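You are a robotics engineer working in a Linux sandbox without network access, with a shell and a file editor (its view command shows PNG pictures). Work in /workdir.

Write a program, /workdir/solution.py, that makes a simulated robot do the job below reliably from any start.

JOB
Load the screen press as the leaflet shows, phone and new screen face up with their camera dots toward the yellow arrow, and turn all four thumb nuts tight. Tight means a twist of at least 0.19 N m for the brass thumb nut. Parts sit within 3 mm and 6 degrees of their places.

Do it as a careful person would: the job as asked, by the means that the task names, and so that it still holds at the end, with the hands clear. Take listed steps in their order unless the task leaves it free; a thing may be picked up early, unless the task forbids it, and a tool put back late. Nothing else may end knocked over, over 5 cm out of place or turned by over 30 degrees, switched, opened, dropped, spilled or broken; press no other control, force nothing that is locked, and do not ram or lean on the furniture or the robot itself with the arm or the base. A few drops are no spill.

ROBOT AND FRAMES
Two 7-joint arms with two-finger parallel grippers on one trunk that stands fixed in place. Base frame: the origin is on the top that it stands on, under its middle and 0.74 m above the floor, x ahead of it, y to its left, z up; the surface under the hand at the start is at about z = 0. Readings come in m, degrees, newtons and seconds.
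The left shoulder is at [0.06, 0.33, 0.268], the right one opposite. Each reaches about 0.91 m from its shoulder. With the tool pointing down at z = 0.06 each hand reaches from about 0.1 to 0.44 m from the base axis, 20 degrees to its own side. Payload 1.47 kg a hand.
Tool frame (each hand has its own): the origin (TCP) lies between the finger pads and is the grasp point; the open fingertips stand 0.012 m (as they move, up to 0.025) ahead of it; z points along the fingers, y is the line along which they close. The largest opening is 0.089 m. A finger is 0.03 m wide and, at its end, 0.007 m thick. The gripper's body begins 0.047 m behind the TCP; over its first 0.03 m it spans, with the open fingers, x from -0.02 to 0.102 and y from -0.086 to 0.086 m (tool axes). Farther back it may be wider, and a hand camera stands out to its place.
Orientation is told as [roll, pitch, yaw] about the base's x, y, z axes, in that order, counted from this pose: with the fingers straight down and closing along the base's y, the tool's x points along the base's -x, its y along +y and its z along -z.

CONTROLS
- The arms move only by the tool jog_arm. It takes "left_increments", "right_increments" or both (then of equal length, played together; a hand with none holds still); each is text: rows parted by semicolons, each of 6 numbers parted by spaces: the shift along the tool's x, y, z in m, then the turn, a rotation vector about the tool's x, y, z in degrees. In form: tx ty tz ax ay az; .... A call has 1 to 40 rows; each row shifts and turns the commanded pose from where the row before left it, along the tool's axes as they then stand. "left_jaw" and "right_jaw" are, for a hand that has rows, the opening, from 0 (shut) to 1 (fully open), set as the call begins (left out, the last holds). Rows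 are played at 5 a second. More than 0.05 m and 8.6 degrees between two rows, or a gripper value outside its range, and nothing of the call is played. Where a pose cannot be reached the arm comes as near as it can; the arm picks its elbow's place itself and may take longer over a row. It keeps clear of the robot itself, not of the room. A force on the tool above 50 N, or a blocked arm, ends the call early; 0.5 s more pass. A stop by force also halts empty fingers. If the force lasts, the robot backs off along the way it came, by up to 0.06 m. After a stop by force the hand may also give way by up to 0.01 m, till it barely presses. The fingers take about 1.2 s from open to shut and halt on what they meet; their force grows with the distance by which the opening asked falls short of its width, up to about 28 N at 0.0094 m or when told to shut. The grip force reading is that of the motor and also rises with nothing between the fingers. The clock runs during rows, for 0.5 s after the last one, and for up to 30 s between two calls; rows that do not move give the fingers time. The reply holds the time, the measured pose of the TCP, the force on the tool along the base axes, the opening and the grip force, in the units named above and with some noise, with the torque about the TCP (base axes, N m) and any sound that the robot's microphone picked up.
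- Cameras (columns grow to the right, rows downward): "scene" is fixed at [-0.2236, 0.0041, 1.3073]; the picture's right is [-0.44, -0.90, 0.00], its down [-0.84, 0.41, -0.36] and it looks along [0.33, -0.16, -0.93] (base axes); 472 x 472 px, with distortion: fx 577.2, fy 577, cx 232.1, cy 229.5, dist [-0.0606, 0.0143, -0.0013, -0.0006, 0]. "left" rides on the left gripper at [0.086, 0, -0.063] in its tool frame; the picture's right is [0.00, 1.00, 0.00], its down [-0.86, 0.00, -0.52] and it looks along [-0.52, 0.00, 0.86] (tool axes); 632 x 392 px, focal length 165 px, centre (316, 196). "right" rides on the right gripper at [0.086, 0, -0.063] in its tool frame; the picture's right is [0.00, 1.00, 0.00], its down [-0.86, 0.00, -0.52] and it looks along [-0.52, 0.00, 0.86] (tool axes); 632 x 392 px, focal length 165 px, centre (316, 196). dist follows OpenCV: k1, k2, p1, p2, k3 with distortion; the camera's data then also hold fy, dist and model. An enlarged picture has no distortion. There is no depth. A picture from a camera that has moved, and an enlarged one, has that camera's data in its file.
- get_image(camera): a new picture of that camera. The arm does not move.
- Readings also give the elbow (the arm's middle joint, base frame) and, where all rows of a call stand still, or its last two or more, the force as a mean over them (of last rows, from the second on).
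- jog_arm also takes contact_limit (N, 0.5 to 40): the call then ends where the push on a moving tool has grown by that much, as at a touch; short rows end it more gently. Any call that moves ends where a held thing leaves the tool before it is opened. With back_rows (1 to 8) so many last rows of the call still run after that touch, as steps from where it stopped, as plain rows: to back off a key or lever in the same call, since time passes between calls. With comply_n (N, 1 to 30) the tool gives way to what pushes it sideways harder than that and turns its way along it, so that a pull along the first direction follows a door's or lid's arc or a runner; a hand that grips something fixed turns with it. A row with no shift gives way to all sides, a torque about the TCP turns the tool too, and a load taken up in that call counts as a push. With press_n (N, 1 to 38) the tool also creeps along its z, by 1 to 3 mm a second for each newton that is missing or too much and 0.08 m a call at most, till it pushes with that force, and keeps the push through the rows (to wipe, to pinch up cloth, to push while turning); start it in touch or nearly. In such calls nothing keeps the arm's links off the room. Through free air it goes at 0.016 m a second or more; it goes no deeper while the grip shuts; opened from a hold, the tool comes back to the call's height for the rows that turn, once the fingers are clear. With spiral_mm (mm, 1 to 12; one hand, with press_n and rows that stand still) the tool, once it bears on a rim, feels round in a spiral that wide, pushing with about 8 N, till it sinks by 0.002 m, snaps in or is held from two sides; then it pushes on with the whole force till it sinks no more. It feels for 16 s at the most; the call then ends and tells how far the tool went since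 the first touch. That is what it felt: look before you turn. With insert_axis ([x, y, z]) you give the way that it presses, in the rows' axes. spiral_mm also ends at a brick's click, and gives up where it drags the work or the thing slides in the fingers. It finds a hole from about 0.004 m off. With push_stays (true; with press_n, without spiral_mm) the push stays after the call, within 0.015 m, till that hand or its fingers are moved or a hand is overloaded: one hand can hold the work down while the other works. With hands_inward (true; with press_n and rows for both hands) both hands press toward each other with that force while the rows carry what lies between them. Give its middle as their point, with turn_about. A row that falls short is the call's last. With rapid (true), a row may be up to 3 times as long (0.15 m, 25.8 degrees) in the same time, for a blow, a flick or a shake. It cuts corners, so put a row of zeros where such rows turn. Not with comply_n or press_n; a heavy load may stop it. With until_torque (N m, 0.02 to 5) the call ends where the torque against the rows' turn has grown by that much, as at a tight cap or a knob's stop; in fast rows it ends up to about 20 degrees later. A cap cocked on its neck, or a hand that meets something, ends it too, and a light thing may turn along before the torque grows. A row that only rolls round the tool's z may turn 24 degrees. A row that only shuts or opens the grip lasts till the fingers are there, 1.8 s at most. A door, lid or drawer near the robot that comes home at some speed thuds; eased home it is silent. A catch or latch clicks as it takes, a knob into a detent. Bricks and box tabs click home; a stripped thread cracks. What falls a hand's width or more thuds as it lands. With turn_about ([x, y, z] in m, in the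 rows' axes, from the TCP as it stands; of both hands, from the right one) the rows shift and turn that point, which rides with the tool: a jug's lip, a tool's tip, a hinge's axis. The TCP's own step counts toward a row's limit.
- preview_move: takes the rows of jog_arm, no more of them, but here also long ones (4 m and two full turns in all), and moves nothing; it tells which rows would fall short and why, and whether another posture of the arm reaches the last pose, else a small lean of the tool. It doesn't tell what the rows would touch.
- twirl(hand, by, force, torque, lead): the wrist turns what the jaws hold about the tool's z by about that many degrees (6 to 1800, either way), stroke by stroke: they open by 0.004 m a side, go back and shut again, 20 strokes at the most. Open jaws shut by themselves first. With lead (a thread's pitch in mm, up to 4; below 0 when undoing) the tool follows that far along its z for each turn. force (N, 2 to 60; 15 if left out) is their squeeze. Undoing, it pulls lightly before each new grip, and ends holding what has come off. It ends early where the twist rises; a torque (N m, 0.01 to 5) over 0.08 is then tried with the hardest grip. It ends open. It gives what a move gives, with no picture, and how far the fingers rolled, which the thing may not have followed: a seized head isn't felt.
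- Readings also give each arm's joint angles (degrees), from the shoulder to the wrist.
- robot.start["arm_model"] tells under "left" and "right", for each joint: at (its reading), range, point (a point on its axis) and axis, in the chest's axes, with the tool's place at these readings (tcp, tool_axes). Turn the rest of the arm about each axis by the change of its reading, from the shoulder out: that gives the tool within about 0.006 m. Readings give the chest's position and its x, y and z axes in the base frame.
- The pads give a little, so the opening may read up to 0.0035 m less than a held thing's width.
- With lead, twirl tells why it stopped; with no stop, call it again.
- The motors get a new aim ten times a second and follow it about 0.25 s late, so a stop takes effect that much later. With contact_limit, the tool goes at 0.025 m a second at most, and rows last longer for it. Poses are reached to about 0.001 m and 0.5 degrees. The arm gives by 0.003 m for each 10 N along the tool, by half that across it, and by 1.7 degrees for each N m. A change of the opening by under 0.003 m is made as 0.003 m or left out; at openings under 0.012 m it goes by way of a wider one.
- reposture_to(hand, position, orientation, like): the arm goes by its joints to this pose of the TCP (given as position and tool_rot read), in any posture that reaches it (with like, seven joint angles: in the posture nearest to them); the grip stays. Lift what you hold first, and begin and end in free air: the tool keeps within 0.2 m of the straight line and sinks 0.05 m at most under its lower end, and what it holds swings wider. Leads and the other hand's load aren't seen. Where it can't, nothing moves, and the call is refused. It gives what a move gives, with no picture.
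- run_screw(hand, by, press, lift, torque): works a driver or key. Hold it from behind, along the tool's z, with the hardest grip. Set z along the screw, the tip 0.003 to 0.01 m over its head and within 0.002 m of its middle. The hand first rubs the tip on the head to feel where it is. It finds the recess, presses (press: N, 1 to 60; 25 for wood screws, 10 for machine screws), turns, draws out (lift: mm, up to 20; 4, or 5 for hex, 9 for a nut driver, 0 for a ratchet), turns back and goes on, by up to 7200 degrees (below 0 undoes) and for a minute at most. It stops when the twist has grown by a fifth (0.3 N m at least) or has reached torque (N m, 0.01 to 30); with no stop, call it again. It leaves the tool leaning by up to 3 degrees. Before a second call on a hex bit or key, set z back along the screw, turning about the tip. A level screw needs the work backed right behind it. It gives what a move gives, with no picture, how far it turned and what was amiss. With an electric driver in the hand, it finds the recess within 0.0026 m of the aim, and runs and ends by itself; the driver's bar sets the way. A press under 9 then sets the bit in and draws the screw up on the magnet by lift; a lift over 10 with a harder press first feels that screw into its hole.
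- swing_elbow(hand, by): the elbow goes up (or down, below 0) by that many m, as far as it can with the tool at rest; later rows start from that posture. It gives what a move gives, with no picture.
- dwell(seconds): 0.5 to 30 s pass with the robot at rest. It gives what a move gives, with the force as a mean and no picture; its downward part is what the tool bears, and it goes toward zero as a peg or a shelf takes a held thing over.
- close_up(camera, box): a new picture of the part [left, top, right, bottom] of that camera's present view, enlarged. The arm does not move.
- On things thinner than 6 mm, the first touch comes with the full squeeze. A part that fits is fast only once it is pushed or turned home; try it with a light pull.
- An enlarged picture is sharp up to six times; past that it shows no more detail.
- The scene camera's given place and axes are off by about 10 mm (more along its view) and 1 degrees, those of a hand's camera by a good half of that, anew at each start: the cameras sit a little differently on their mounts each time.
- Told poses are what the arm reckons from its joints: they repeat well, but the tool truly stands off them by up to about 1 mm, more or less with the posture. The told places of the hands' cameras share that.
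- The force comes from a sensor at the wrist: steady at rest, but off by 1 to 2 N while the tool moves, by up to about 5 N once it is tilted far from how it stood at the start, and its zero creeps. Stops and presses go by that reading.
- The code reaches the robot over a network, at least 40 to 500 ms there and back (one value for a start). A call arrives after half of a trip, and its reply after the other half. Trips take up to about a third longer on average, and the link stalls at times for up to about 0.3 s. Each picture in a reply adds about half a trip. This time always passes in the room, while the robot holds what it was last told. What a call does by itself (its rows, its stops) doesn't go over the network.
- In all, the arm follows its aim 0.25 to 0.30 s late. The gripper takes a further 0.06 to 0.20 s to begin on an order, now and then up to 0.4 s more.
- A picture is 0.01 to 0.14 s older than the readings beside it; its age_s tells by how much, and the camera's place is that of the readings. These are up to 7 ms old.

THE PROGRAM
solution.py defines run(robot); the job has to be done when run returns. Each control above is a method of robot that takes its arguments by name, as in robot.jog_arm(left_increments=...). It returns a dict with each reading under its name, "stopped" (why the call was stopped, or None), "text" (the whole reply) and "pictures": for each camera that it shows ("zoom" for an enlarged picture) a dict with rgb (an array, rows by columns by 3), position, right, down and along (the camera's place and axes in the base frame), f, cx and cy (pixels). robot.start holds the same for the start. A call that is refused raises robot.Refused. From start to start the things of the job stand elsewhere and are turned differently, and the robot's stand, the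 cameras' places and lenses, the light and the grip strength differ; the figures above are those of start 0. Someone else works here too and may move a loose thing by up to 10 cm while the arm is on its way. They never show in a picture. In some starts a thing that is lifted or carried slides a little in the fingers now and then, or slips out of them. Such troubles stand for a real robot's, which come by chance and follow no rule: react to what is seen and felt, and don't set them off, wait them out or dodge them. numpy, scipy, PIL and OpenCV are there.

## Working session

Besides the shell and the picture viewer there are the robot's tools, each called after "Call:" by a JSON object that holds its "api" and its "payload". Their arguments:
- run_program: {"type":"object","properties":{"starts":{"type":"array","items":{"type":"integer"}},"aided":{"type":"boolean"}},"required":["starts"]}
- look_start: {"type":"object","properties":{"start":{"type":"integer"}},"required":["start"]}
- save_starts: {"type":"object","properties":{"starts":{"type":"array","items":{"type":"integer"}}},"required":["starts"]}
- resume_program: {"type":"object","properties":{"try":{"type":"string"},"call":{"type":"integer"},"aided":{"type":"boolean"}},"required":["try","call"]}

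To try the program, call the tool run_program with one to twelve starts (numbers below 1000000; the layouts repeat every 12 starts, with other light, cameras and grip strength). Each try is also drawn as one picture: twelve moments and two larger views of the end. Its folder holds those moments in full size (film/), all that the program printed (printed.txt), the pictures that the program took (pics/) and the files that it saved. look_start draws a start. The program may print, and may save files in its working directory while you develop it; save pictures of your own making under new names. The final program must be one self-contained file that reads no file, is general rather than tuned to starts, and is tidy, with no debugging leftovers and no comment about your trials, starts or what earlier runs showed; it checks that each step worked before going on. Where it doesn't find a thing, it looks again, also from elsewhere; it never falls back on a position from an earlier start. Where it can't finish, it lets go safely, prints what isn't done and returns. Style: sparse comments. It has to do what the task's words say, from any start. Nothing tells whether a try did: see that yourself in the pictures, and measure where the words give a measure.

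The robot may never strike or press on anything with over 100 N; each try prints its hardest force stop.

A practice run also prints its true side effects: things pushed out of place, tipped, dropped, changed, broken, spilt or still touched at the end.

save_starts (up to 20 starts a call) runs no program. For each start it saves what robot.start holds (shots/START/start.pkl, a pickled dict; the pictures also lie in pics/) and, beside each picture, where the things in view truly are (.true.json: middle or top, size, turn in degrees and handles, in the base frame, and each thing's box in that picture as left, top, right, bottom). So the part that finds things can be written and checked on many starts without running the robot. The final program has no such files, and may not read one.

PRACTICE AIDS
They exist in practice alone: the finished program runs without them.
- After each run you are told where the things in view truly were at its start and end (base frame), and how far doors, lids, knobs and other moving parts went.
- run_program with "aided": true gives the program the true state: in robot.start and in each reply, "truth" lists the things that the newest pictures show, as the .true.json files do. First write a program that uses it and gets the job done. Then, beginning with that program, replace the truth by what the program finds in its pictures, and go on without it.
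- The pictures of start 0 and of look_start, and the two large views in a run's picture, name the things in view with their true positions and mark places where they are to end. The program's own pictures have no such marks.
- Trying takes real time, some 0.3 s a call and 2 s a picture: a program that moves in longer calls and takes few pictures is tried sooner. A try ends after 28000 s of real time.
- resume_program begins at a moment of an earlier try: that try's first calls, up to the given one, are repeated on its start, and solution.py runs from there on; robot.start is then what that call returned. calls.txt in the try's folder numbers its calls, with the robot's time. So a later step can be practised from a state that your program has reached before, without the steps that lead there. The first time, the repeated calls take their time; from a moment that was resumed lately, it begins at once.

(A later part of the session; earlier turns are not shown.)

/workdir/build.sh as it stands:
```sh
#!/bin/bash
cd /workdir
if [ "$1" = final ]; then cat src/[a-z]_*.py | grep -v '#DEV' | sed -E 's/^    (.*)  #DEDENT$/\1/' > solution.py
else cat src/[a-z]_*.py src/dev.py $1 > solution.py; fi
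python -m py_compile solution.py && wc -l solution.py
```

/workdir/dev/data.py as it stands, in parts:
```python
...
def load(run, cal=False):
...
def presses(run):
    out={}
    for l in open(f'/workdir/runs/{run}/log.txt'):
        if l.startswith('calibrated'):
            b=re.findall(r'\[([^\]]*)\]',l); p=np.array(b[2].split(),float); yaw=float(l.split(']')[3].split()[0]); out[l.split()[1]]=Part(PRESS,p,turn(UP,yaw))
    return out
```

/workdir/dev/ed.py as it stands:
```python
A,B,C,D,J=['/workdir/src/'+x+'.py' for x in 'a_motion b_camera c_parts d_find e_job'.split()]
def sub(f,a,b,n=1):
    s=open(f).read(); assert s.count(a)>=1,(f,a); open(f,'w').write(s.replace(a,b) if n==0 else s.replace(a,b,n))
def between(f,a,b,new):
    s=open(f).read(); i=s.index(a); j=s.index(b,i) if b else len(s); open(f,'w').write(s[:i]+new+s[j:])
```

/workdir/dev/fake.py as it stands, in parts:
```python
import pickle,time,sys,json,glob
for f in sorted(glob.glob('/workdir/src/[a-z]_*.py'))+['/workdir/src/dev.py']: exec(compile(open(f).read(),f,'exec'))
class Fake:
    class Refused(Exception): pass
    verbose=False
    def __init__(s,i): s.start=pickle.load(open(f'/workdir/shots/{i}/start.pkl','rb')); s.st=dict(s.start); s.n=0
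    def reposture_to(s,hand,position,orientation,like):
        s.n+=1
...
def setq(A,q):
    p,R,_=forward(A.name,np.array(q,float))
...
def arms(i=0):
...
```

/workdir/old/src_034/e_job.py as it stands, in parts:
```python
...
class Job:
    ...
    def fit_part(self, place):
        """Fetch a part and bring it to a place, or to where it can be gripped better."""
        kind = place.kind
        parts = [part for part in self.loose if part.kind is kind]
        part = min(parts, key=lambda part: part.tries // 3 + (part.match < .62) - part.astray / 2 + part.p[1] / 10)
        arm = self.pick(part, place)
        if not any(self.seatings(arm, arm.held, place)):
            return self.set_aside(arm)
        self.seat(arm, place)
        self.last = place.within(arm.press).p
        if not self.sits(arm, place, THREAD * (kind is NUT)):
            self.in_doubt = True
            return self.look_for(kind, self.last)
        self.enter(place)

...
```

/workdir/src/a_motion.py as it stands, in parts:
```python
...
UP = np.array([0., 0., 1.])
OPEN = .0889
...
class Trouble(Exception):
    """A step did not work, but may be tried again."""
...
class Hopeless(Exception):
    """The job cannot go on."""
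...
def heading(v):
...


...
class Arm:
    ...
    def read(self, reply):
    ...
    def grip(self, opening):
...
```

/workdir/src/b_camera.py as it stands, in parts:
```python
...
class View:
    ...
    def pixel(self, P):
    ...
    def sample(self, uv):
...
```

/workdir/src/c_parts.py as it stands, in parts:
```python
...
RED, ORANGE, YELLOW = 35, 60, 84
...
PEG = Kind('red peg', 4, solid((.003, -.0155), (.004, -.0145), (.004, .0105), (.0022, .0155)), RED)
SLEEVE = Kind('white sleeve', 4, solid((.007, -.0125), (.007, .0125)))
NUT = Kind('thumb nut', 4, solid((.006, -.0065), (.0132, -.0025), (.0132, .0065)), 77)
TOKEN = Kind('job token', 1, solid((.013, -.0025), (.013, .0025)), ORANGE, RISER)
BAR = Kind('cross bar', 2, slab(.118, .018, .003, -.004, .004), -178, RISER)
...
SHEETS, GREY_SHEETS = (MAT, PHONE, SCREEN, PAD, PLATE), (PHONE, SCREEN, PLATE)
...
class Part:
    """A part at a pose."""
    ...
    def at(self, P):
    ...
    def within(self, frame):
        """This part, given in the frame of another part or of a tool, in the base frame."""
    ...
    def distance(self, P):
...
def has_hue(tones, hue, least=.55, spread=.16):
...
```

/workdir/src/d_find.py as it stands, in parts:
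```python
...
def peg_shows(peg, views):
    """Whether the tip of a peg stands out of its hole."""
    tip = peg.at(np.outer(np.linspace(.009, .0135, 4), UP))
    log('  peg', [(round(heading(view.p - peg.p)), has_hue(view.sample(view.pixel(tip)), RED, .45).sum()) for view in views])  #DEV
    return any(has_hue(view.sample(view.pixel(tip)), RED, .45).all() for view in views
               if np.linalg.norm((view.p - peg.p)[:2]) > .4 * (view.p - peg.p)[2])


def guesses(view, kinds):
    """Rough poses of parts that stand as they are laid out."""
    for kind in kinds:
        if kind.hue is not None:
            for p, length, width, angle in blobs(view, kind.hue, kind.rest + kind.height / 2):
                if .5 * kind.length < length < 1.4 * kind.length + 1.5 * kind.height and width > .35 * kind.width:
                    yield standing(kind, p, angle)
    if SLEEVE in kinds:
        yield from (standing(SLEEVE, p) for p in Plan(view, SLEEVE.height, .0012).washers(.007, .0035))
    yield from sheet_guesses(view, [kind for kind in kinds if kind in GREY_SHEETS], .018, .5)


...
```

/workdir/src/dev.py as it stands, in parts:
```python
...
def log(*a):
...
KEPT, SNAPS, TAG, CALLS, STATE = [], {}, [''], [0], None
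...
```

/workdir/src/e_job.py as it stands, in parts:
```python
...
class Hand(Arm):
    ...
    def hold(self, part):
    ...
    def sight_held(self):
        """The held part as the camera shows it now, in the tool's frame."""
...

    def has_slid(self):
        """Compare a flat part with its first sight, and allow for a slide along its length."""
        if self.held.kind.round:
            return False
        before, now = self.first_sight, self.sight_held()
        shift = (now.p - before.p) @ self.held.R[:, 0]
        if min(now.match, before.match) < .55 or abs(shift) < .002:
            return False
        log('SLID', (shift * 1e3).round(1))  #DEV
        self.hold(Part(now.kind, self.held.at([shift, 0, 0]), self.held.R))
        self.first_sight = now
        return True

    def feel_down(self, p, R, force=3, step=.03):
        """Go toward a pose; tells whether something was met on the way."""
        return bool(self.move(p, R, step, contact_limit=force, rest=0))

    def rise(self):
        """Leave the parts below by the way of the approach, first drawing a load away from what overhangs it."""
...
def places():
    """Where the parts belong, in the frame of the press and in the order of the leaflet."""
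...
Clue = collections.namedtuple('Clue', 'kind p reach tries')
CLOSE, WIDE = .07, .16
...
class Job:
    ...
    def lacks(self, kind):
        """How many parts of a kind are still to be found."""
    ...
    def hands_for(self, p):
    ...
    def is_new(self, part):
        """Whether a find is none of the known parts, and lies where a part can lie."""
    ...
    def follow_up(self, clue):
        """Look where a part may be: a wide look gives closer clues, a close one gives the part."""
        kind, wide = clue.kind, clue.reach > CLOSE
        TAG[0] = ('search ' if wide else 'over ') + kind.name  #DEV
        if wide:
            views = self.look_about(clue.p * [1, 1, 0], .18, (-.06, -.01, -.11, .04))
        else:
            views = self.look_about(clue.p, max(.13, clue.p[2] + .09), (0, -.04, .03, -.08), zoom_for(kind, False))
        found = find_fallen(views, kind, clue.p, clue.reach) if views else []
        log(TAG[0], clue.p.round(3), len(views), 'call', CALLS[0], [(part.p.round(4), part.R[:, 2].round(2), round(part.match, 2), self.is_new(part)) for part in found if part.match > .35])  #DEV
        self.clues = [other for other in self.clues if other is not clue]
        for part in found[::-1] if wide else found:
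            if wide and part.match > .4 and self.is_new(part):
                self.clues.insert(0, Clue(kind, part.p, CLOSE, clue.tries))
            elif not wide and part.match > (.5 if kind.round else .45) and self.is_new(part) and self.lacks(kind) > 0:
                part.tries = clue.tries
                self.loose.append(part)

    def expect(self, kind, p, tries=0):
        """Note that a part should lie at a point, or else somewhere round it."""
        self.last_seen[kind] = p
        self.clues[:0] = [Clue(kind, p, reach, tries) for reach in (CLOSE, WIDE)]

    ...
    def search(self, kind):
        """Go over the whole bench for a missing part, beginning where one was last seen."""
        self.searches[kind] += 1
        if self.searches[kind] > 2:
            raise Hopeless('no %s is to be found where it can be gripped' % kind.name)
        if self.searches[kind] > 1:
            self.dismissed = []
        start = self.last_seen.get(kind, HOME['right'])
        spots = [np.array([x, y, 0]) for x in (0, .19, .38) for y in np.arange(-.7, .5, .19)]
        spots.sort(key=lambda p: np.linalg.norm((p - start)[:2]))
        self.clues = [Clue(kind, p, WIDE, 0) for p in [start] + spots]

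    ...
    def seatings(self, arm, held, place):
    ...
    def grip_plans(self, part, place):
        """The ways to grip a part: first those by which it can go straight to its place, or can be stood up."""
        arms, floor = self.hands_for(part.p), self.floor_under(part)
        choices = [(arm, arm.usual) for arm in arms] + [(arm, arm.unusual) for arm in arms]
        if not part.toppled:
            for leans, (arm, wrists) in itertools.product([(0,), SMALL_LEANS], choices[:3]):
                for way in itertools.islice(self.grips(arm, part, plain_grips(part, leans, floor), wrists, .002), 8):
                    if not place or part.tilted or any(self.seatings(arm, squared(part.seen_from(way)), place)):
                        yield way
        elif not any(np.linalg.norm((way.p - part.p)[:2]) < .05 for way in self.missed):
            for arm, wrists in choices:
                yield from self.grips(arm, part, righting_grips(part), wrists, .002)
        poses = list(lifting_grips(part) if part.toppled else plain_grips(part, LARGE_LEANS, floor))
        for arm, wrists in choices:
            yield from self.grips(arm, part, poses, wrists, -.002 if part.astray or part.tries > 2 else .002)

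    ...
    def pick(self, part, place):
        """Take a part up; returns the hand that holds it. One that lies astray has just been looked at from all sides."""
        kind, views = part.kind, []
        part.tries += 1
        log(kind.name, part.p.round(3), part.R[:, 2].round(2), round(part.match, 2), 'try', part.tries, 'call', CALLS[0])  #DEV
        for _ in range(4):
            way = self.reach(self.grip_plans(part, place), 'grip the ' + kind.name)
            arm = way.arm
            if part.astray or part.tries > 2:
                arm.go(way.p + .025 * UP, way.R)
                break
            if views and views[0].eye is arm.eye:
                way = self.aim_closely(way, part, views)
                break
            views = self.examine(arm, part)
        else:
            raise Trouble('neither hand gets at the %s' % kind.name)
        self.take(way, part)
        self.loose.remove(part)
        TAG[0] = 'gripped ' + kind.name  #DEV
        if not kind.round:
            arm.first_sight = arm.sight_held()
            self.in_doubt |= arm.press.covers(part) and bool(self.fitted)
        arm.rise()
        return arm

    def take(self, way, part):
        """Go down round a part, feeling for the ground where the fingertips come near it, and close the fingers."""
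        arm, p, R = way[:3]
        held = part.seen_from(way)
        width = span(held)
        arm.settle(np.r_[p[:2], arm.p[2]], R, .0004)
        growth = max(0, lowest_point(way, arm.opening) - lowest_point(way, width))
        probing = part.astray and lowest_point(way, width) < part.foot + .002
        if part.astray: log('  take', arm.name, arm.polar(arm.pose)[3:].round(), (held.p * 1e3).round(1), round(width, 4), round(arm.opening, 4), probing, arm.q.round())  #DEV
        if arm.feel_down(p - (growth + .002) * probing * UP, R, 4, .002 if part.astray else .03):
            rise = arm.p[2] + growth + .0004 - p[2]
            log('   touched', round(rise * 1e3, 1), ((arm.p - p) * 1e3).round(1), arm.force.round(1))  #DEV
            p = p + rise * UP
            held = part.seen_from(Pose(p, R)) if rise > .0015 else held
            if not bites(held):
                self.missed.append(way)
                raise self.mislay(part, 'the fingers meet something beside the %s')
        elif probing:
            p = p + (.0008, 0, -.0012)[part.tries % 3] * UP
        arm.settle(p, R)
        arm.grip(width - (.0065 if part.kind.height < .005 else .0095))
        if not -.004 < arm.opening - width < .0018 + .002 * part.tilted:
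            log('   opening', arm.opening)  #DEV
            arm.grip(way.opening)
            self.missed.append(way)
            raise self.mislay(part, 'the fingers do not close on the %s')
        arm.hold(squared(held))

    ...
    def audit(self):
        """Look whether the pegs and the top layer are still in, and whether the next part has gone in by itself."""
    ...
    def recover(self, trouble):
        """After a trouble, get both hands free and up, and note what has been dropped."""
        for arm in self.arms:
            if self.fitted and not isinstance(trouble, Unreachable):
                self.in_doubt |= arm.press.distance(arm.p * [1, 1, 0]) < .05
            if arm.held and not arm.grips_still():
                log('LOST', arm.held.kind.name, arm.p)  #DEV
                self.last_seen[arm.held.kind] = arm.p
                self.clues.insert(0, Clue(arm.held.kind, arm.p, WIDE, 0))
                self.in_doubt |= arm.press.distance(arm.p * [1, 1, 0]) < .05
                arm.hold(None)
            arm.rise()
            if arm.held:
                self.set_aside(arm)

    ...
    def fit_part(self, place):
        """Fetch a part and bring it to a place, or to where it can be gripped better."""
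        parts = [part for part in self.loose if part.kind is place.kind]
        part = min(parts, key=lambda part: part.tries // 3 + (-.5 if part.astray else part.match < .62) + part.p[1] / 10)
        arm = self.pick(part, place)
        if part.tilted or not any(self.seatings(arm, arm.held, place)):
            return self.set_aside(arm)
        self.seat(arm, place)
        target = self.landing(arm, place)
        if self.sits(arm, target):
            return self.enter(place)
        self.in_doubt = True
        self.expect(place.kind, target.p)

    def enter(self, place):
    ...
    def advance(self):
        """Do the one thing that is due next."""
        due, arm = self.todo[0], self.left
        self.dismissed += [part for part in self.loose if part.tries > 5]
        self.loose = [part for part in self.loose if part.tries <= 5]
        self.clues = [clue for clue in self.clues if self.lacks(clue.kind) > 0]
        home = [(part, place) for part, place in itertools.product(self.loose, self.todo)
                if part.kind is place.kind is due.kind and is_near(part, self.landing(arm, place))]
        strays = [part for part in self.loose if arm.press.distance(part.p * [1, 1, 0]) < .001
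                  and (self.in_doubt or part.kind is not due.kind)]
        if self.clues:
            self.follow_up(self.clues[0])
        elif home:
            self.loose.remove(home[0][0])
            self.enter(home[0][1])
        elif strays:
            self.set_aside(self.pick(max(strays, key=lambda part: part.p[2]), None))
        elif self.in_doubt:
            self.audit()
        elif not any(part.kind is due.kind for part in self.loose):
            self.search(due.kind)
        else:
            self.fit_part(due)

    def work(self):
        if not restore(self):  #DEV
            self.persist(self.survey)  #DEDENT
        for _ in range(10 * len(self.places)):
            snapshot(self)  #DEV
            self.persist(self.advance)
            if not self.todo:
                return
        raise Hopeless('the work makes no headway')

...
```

```bash
cd /workdir; cat > dev/e2.py <<'EOF'
exec(open('/workdir/dev/ed.py').read())
between(D,"    log('  peg'","def guesses","""    log('  peg', [(round(heading(view.p - peg.p)), int(has_hue(view.sample(view.pixel(tip)), RED, .3, .35).sum())) for view in views])  #DEV
    return any(has_hue(view.sample(view.pixel(tip)), RED, .3, .35).sum() > 2 for view in views
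               if np.linalg.norm((view.p - peg.p)[:2]) > .45 * (view.p - peg.p)[2])


""")
between(J,"        for part in found[::-1] if wide else found:","    def expect(","""        closer = []
        for part in found:
            if part.match < (.4 if wide else .5 if kind.round else .45) or not self.is_new(part):
                continue
            if wide and all(np.linalg.norm((part.p - other.p)[:2]) > .04 for other in closer):
                closer.append(Clue(kind, part.p, CLOSE, clue.tries))
            elif not wide and self.lacks(kind) > 0:
                part.tries = clue.tries
                self.loose.append(part)
        self.clues[:0] = closer

""")
sub(J,"(growth + .002) * probing","(growth + .004) * probing")
sub(J,"if not place or part.tilted or any(self.seatings","if not place or any(self.seatings")
sub(J,"if part.tilted or not any(self.seatings(arm, arm.held, place)):","if not any(self.seatings(arm, arm.held, place)):")
sub(J,"""            arm.first_sight = arm.sight_held()
""","""            arm.first_sight = arm.sight_held()
            arm.allow_for(arm.held, arm.first_sight, .004)
""")
between(J,"    def has_slid(self):","    def feel_down","""    def allow_for(self, before, now, least):
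        \"\"\"Shift the held part along its length by the difference of two sights, if that is large and clear.\"\"\"
        shift = (now.p - before.p) @ self.held.R[:, 0]
        if now.match < .58 or abs(shift) < least:
            return False
        log('SLID', (shift * 1e3).round(1), least)  #DEV
        self.hold(Part(now.kind, self.held.at([shift, 0, 0]), self.held.R))
        self.first_sight = now
        return True

    def has_slid(self):
        if self.held.kind.round:
            return False
        clear = self.first_sight.match > .55
        return self.allow_for(self.first_sight if clear else self.held, self.sight_held(), .002 if clear else .004)

""")
sub(J,"""            arm.rise()
        raise Trouble('the %s does not go in' % kind.name)""","""            self.in_doubt = True
            arm.rise()
        raise Trouble('the %s does not go in' % kind.name)""")
sub(J,"""            if self.fitted and not isinstance(trouble, Unreachable):
                self.in_doubt |= arm.press.distance(arm.p * [1, 1, 0]) < .05""","""            if self.fitted and arm.p[2] < .1 and not isinstance(trouble, Unreachable):
                self.in_doubt |= arm.press.distance(arm.p * [1, 1, 0]) < .02""")
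sub(J,"""                self.in_doubt |= arm.press.distance(arm.p * [1, 1, 0]) < .05
                arm.hold(None)""","""                arm.hold(None)""")
between(J,"        \"\"\"Go over the whole bench","        start = self.last_seen","""        \"\"\"Look for a missing part in the press, then all over the bench, beginning where one was last seen.\"\"\"
        self.searches[kind] += 1
        if self.searches[kind] == 1:
            return self.audit()
        if self.searches[kind] == 3:
            self.dismissed = []
        if self.searches[kind] > 3:
            raise Hopeless('no %s is to be found where it can be gripped' % kind.name)
""")
between(J,"        strays = [part for part in self.loose if arm.press","        if self.clues:","""        on_press = [part for part in self.loose if arm.press.distance(part.p * [1, 1, 0]) < .001]
        strays = [part for part in on_press if part.kind is not due.kind]
""")
sub(J,"        elif self.in_doubt:\n","        elif self.in_doubt and not on_press:\n")
sub(J,"for _ in range(10 * len(self.places)):","for _ in range(12 * len(self.places)):")
EOF
python dev/e2.py
cat > dev/drops.py <<'EOF'

RNG, DROP = [None], [None]
_pick, _follow, _follow_up, _search, _advance, _run = Job.pick, Arm.follow, Job.follow_up, Job.search, Job.advance, run
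def let_fall(arm, places=(), axes=()):
    jaw = arm.jaw
    log('DROP', arm.held.kind.name, arm.p.round(3), 'call', CALLS[0])
    _follow(arm, places, axes, 4, **{arm.name + '_jaw': (arm.opening + .012) / OPEN}); arm.grip(jaw)
    arm.reply['stopped'] = 'forced drop'
def pick(self, part, place):
    if RNG[0] is None: RNG[0] = np.random.default_rng(int(self.robot.start['pictures'].get('scene', dict(rgb=np.ones(1)))['rgb'].sum()))
    DROP[0] = None
    arm = _pick(self, part, place)
    if place and not getattr(place, 'dropped', False) and not part.astray:
        place.dropped = True
        if RNG[0].random() < {PEG: .2, SLEEVE: .25, NUT: .35, TOKEN: .5}.get(part.kind, .45):
            u = RNG[0].random()
            if u < .25: let_fall(arm); raise Trouble('forced drop')
            DROP[0] = RNG[0].random() if u < .9 else 1.
    return arm
def follow(self, places, axes, rest=1, **o):
    if self.held and DROP[0] is not None and len(places) > 2 and not o and min(p[2] for p in places) > .11:
        n = max(1, round(DROP[0] * len(places))); DROP[0] = None
        _follow(self, places[:n], axes[:n], 0); let_fall(self, places[n:n + 2], axes[n:n + 2]); return self.reply
    return _follow(self, places, axes, rest, **o)
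def follow_up(self, clue):
    _follow_up(self, clue)
    T = self.hands_for(clue.p)[0].eye.truth or []
    log('  truth', [(t['centre'], t['tilt']) for t in T if clue.kind.name.split()[-1] in t['name'] and np.abs((t['centre'] - clue.p)[:2]).max() < clue.reach])
def search(self, kind):
    if self.searches[kind] > 1:
        log('GIVEN UP', kind.name); print('GIVEN UP', kind.name)
        self.searches[kind] = 0
        gone = [p for p in self.todo if p.kind is kind][-1]
        self.places.remove(gone)
        if kind in SHEETS:
            for p in self.todo:
                if p.kind in (*SHEETS, BAR, NUT): p.p[2] -= kind.height * (p.kind in SHEETS)
    else:
        _search(self, kind); self.clues = self.clues[:6]
def advance(self):
    if CALLS[0] > 1300: raise Hopeless('cap')
    if self.todo: _advance(self)
def run(robot):
    if 'truth' in robot.start:
        Job.pick, Arm.follow, Job.follow_up, Job.search, Job.advance = pick, follow, follow_up, search, advance
        Job.tighten = lambda self, nut: 0
        Job.tighten_all = lambda self: 0
    _run(robot)
EOF
./build.sh dev/drops.py; cat dev/data.py; grep -n "AUDIT" runs/035_start70/log.txt | head -20
```

```text
2078 solution.py
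exec(open('/workdir/dev/fake.py').read())
from PIL import Image
def keep(v): pass
def load(run, cal=False):
    d=glob.glob(f'/workdir/runs/{run}')[0] if glob.glob(f'/workdir/runs/{run}') else glob.glob(f'/workdir/runs/*_start{run}')[-1]
    K=pickle.load(open(d+'/views.pkl','rb'))
    eyes={n:types.SimpleNamespace(offset=np.zeros(6),gains=np.ones(3,np.float32),arm=types.SimpleNamespace(name=n),axes=None,place=None) for n in ('left','right')}
    V=[]
    for k in K:
        e=eyes[k['arm']]; e.arm.p,e.arm.R,e.arm.opening=k['tool']
        if cal: e.offset=K[[i for i,j in enumerate(K) if j['arm']==k['arm']][-1]]['offset']
        p,R=k['told']; e.axes=e.arm.R.T@R; e.place=(p-e.arm.p)@e.arm.R
        v=View(dict(rgb=cv2.imdecode(np.frombuffer(k['rgb'],np.uint8),1),f=k['f'],cx=k['centre'][0]+.5,cy=k['centre'][1]+.5,position=p,right=R[:,0],down=R[:,1],along=R[:,2]),e)
        v.call,v.held=k['call'],k.get('held'); v.tag,v.truth,v.n,v.arm,v.q=k['tag'],k['truth'],k['n'],k['arm'],k['q']; V.append(v)
    for n in eyes:
        S=[v for v in V if v.arm==n and v.tag=="survey"]
        if S: balance(eyes[n],S[:4])
    return V,eyes
def board(ims,name,cols=2,scale=1,labels=None):
    ims=[np.ascontiguousarray(np.clip(i,0,255).astype(np.uint8)) for i in ims]
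    ims=[cv2.cvtColor(i,cv2.COLOR_GRAY2RGB) if i.ndim==2 else i for i in ims]
    if scale!=1: ims=[cv2.resize(i,None,fx=scale,fy=scale,interpolation=cv2.INTER_AREA if scale<1 else cv2.INTER_CUBIC) for i in ims]
    h=max(i.shape[0] for i in ims); w=max(i.shape[1] for i in ims)
    W=np.zeros((h*((len(ims)+cols-1)//cols),w*cols,3),np.uint8)
    for k,i in enumerate(ims):
        if labels: cv2.putText(i,str(labels[k]),(3,12),0,.4,(255,255,0),1)
        W[h*(k//cols):h*(k//cols)+i.shape[0],w*(k%cols):w*(k%cols)+i.shape[1]]=i
    Image.fromarray(W).save('/workdir/v/'+name+'.png')
def overlay(v,part,margin=.006,size=200,cols=((0,255,0),)):
    parts=part if isinstance(part,list) else [part]
    uv=v.pixel(parts[0].at(parts[0].kind.hull)); c=(uv.min(0)+uv.max(0))/2; r=np.ptp(uv,axis=0).max()/2+margin/v.grain(parts[0].p); k=size/2/r
    M=np.array([[k,0,size/2-k*c[0]],[0,k,size/2-k*c[1]]]); im=cv2.warpAffine(v.rgb,M,(size,size),flags=cv2.INTER_CUBIC)
    im=(255*(im/255.)**.7).astype(np.uint8)
    for part,col in zip(parts,cols):
        for P,t in part.edges():
            pts,_=outline(v,part.at(P),48)
            for q in v.pixel(pts)@M[:,:2].T+M[:,2]: cv2.circle(im,tuple((q*16).astype(int)),10,col,-1,cv2.LINE_AA,4)
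    return im
def loadc(s):
    V,eyes=load(f'01[23]_start{s}'); C=pickle.load(open('/workdir/dev/cal.pkl','rb'))
    for n in eyes: eyes[n].offset=C[s,n][0]
    for v in V: v.correct()
    return V,{n:Part(PRESS,*C[s,n][1:]) for n in eyes}
BY={'mat':MAT,'body':PHONE,'screen':SCREEN,'pad':PAD,'plate':PLATE,'bar':BAR,'peg':PEG,'sleeve':SLEEVE,'nut':NUT,'token':TOKEN}
def true_part(t):
    k=BY[t['name'].split()[-1]]
    return Part(k,np.r_[t['centre'][:2],t['foot_top_z'][0]+k.height/2],turn(UP,t['yaw']+90*(t['size'][1]>.1)))
def ortho(v,part,z,hx,hy,cell):
    X,Y=np.meshgrid(np.arange(-hx,hx,cell),np.arange(hy,-hy,-cell)); uv=v.pixel(part.at(np.dstack([X,Y,0*X+z]))).astype(np.float32)
    return cv2.remap(v.rgb,uv,None,cv2.INTER_CUBIC)
def visits(V):
    for a,b in zip(V,V[1:]):
        if a.tag.startswith('hover') and b.tag.startswith('near'):
            T=[t for t in a.truth if t['name']==a.tag[6:]]
            t=min(T,key=lambda t:np.linalg.norm(t['centre']-a.tool[0]),default=None)
            if t and np.linalg.norm((t['centre']-a.tool[0])[:2])<.004: yield a,b,true_part(t)
import re
def presses(run):
    out={}
    for l in open(f'/workdir/runs/{run}/log.txt'):
        if l.startswith('calibrated'):
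            b=re.findall(r'\[([^\]]*)\]',l); p=np.array(b[2].split(),float); yaw=float(l.split(']')[3].split()[0]); out[l.split()[1]]=Part(PRESS,p,turn(UP,yaw))
    return out
39:AUDIT 4 []
88:AUDIT 4 []
128:AUDIT 4 [('bed mat', array([0.   , 0.   , 0.002])), ('red peg', array([-0.066, -0.018,  0.006])), ('red peg', array([0.026, 0.034, 0.006])), ('red peg', array([0.066, 0.018, 0.006]))]
190:AUDIT 4 []
234:AUDIT 4 []
254:AUDIT 4 [('bed mat', array([0.   , 0.   , 0.002])), ('red peg', array([-0.066, -0.018,  0.006])), ('red peg', array([0.026, 0.034, 0.006]))]
297:AUDIT 4 []
```

```bash
cd /workdir; python - <<'EOF'
exec(open('/workdir/dev/ed.py').read())
sub(J,"""            self.in_doubt = True
            arm.rise()
        raise Trouble('the %s does not go in' % kind.name)""","""            arm.rise()
        self.in_doubt = True
        raise Trouble('the %s does not go in' % kind.name)""")
EOF
./build.sh dev/drops.py
cat > dev/t39.py <<'EOF'
exec(open('/workdir/dev/data.py').read())
run='035_start70'; V,E=load(run,True); P=presses(run)
A=[v for v in V if v.tag=='audit']
for k in range(0,len(A),4):
    vs=A[k:k+4]; pr=P[vs[0].arm]
    print(vs[0].call,[ [int(has_hue(v.sample(v.pixel(pl.within(pr).at(np.outer(np.linspace(.009,.0135,4),UP)))),RED,.3,.35).sum()) for v in vs] for pl in list(places())[:4]],[peg_shows(pl.within(pr),vs) for pl in list(places())[:4]])
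import glob
rows=[]
for f in glob.glob('runs/03[2-5]*/log.txt'):
    for l in open(f):
        m=re.match(r'\s+held \[(.*?)\] \[(.*?)\] (\S+)',l)
        if m: rows.append([*map(float,m[1].split()),float(m[3])])
rows=np.array(rows); print(len(rows), np.percentile(rows[:,3],[5,25,50]))
g=rows[rows[:,3]>.58]; print(np.sort(np.abs(g[:,0]))[-15:], g[:,0].std())
EOF
python dev/t39.py
```

```text
2078 solution.py
207 [[4, 4, 4, 4], [0, 0, 0, 0], [0, 0, 0, 0], [0, 0, 1, 0]] [True, False, False, False]
389 [[4, 4, 4, 4], [4, 4, 4, 4], [4, 4, 4, 4], [4, 4, 4, 4]] [True, True, True, True]
541 [[4, 4, 4, 0], [4, 4, 4, 4], [4, 4, 4, 4], [4, 0, 4, 4]] [True, True, True, True]
771 [[4, 4, 4, 0], [4, 4, 4, 4], [4, 4, 4, 4], [4, 0, 4, 4]] [True, True, True, True]
940 [[4, 4, 4, 0], [4, 4, 4, 4], [4, 4, 4, 4], [4, 0, 4, 4]] [True, True, True, True]
997 [[4, 4, 4, 0], [4, 4, 4, 4], [4, 4, 4, 4], [4, 0, 3, 4]] [True, True, True, True]
1137 [[4, 4, 4, 0], [4, 4, 4, 4], [4, 4, 4, 4], [4, 0, 4, 4]] [True, True, True, True]
69 [0.634 0.74  0.79 ]
[1.6 1.7 1.7 1.8 1.8 2.  2.1 2.2 2.2 2.3 3.  3.1 3.2 3.5 3.9] 1.3304134695650072
```

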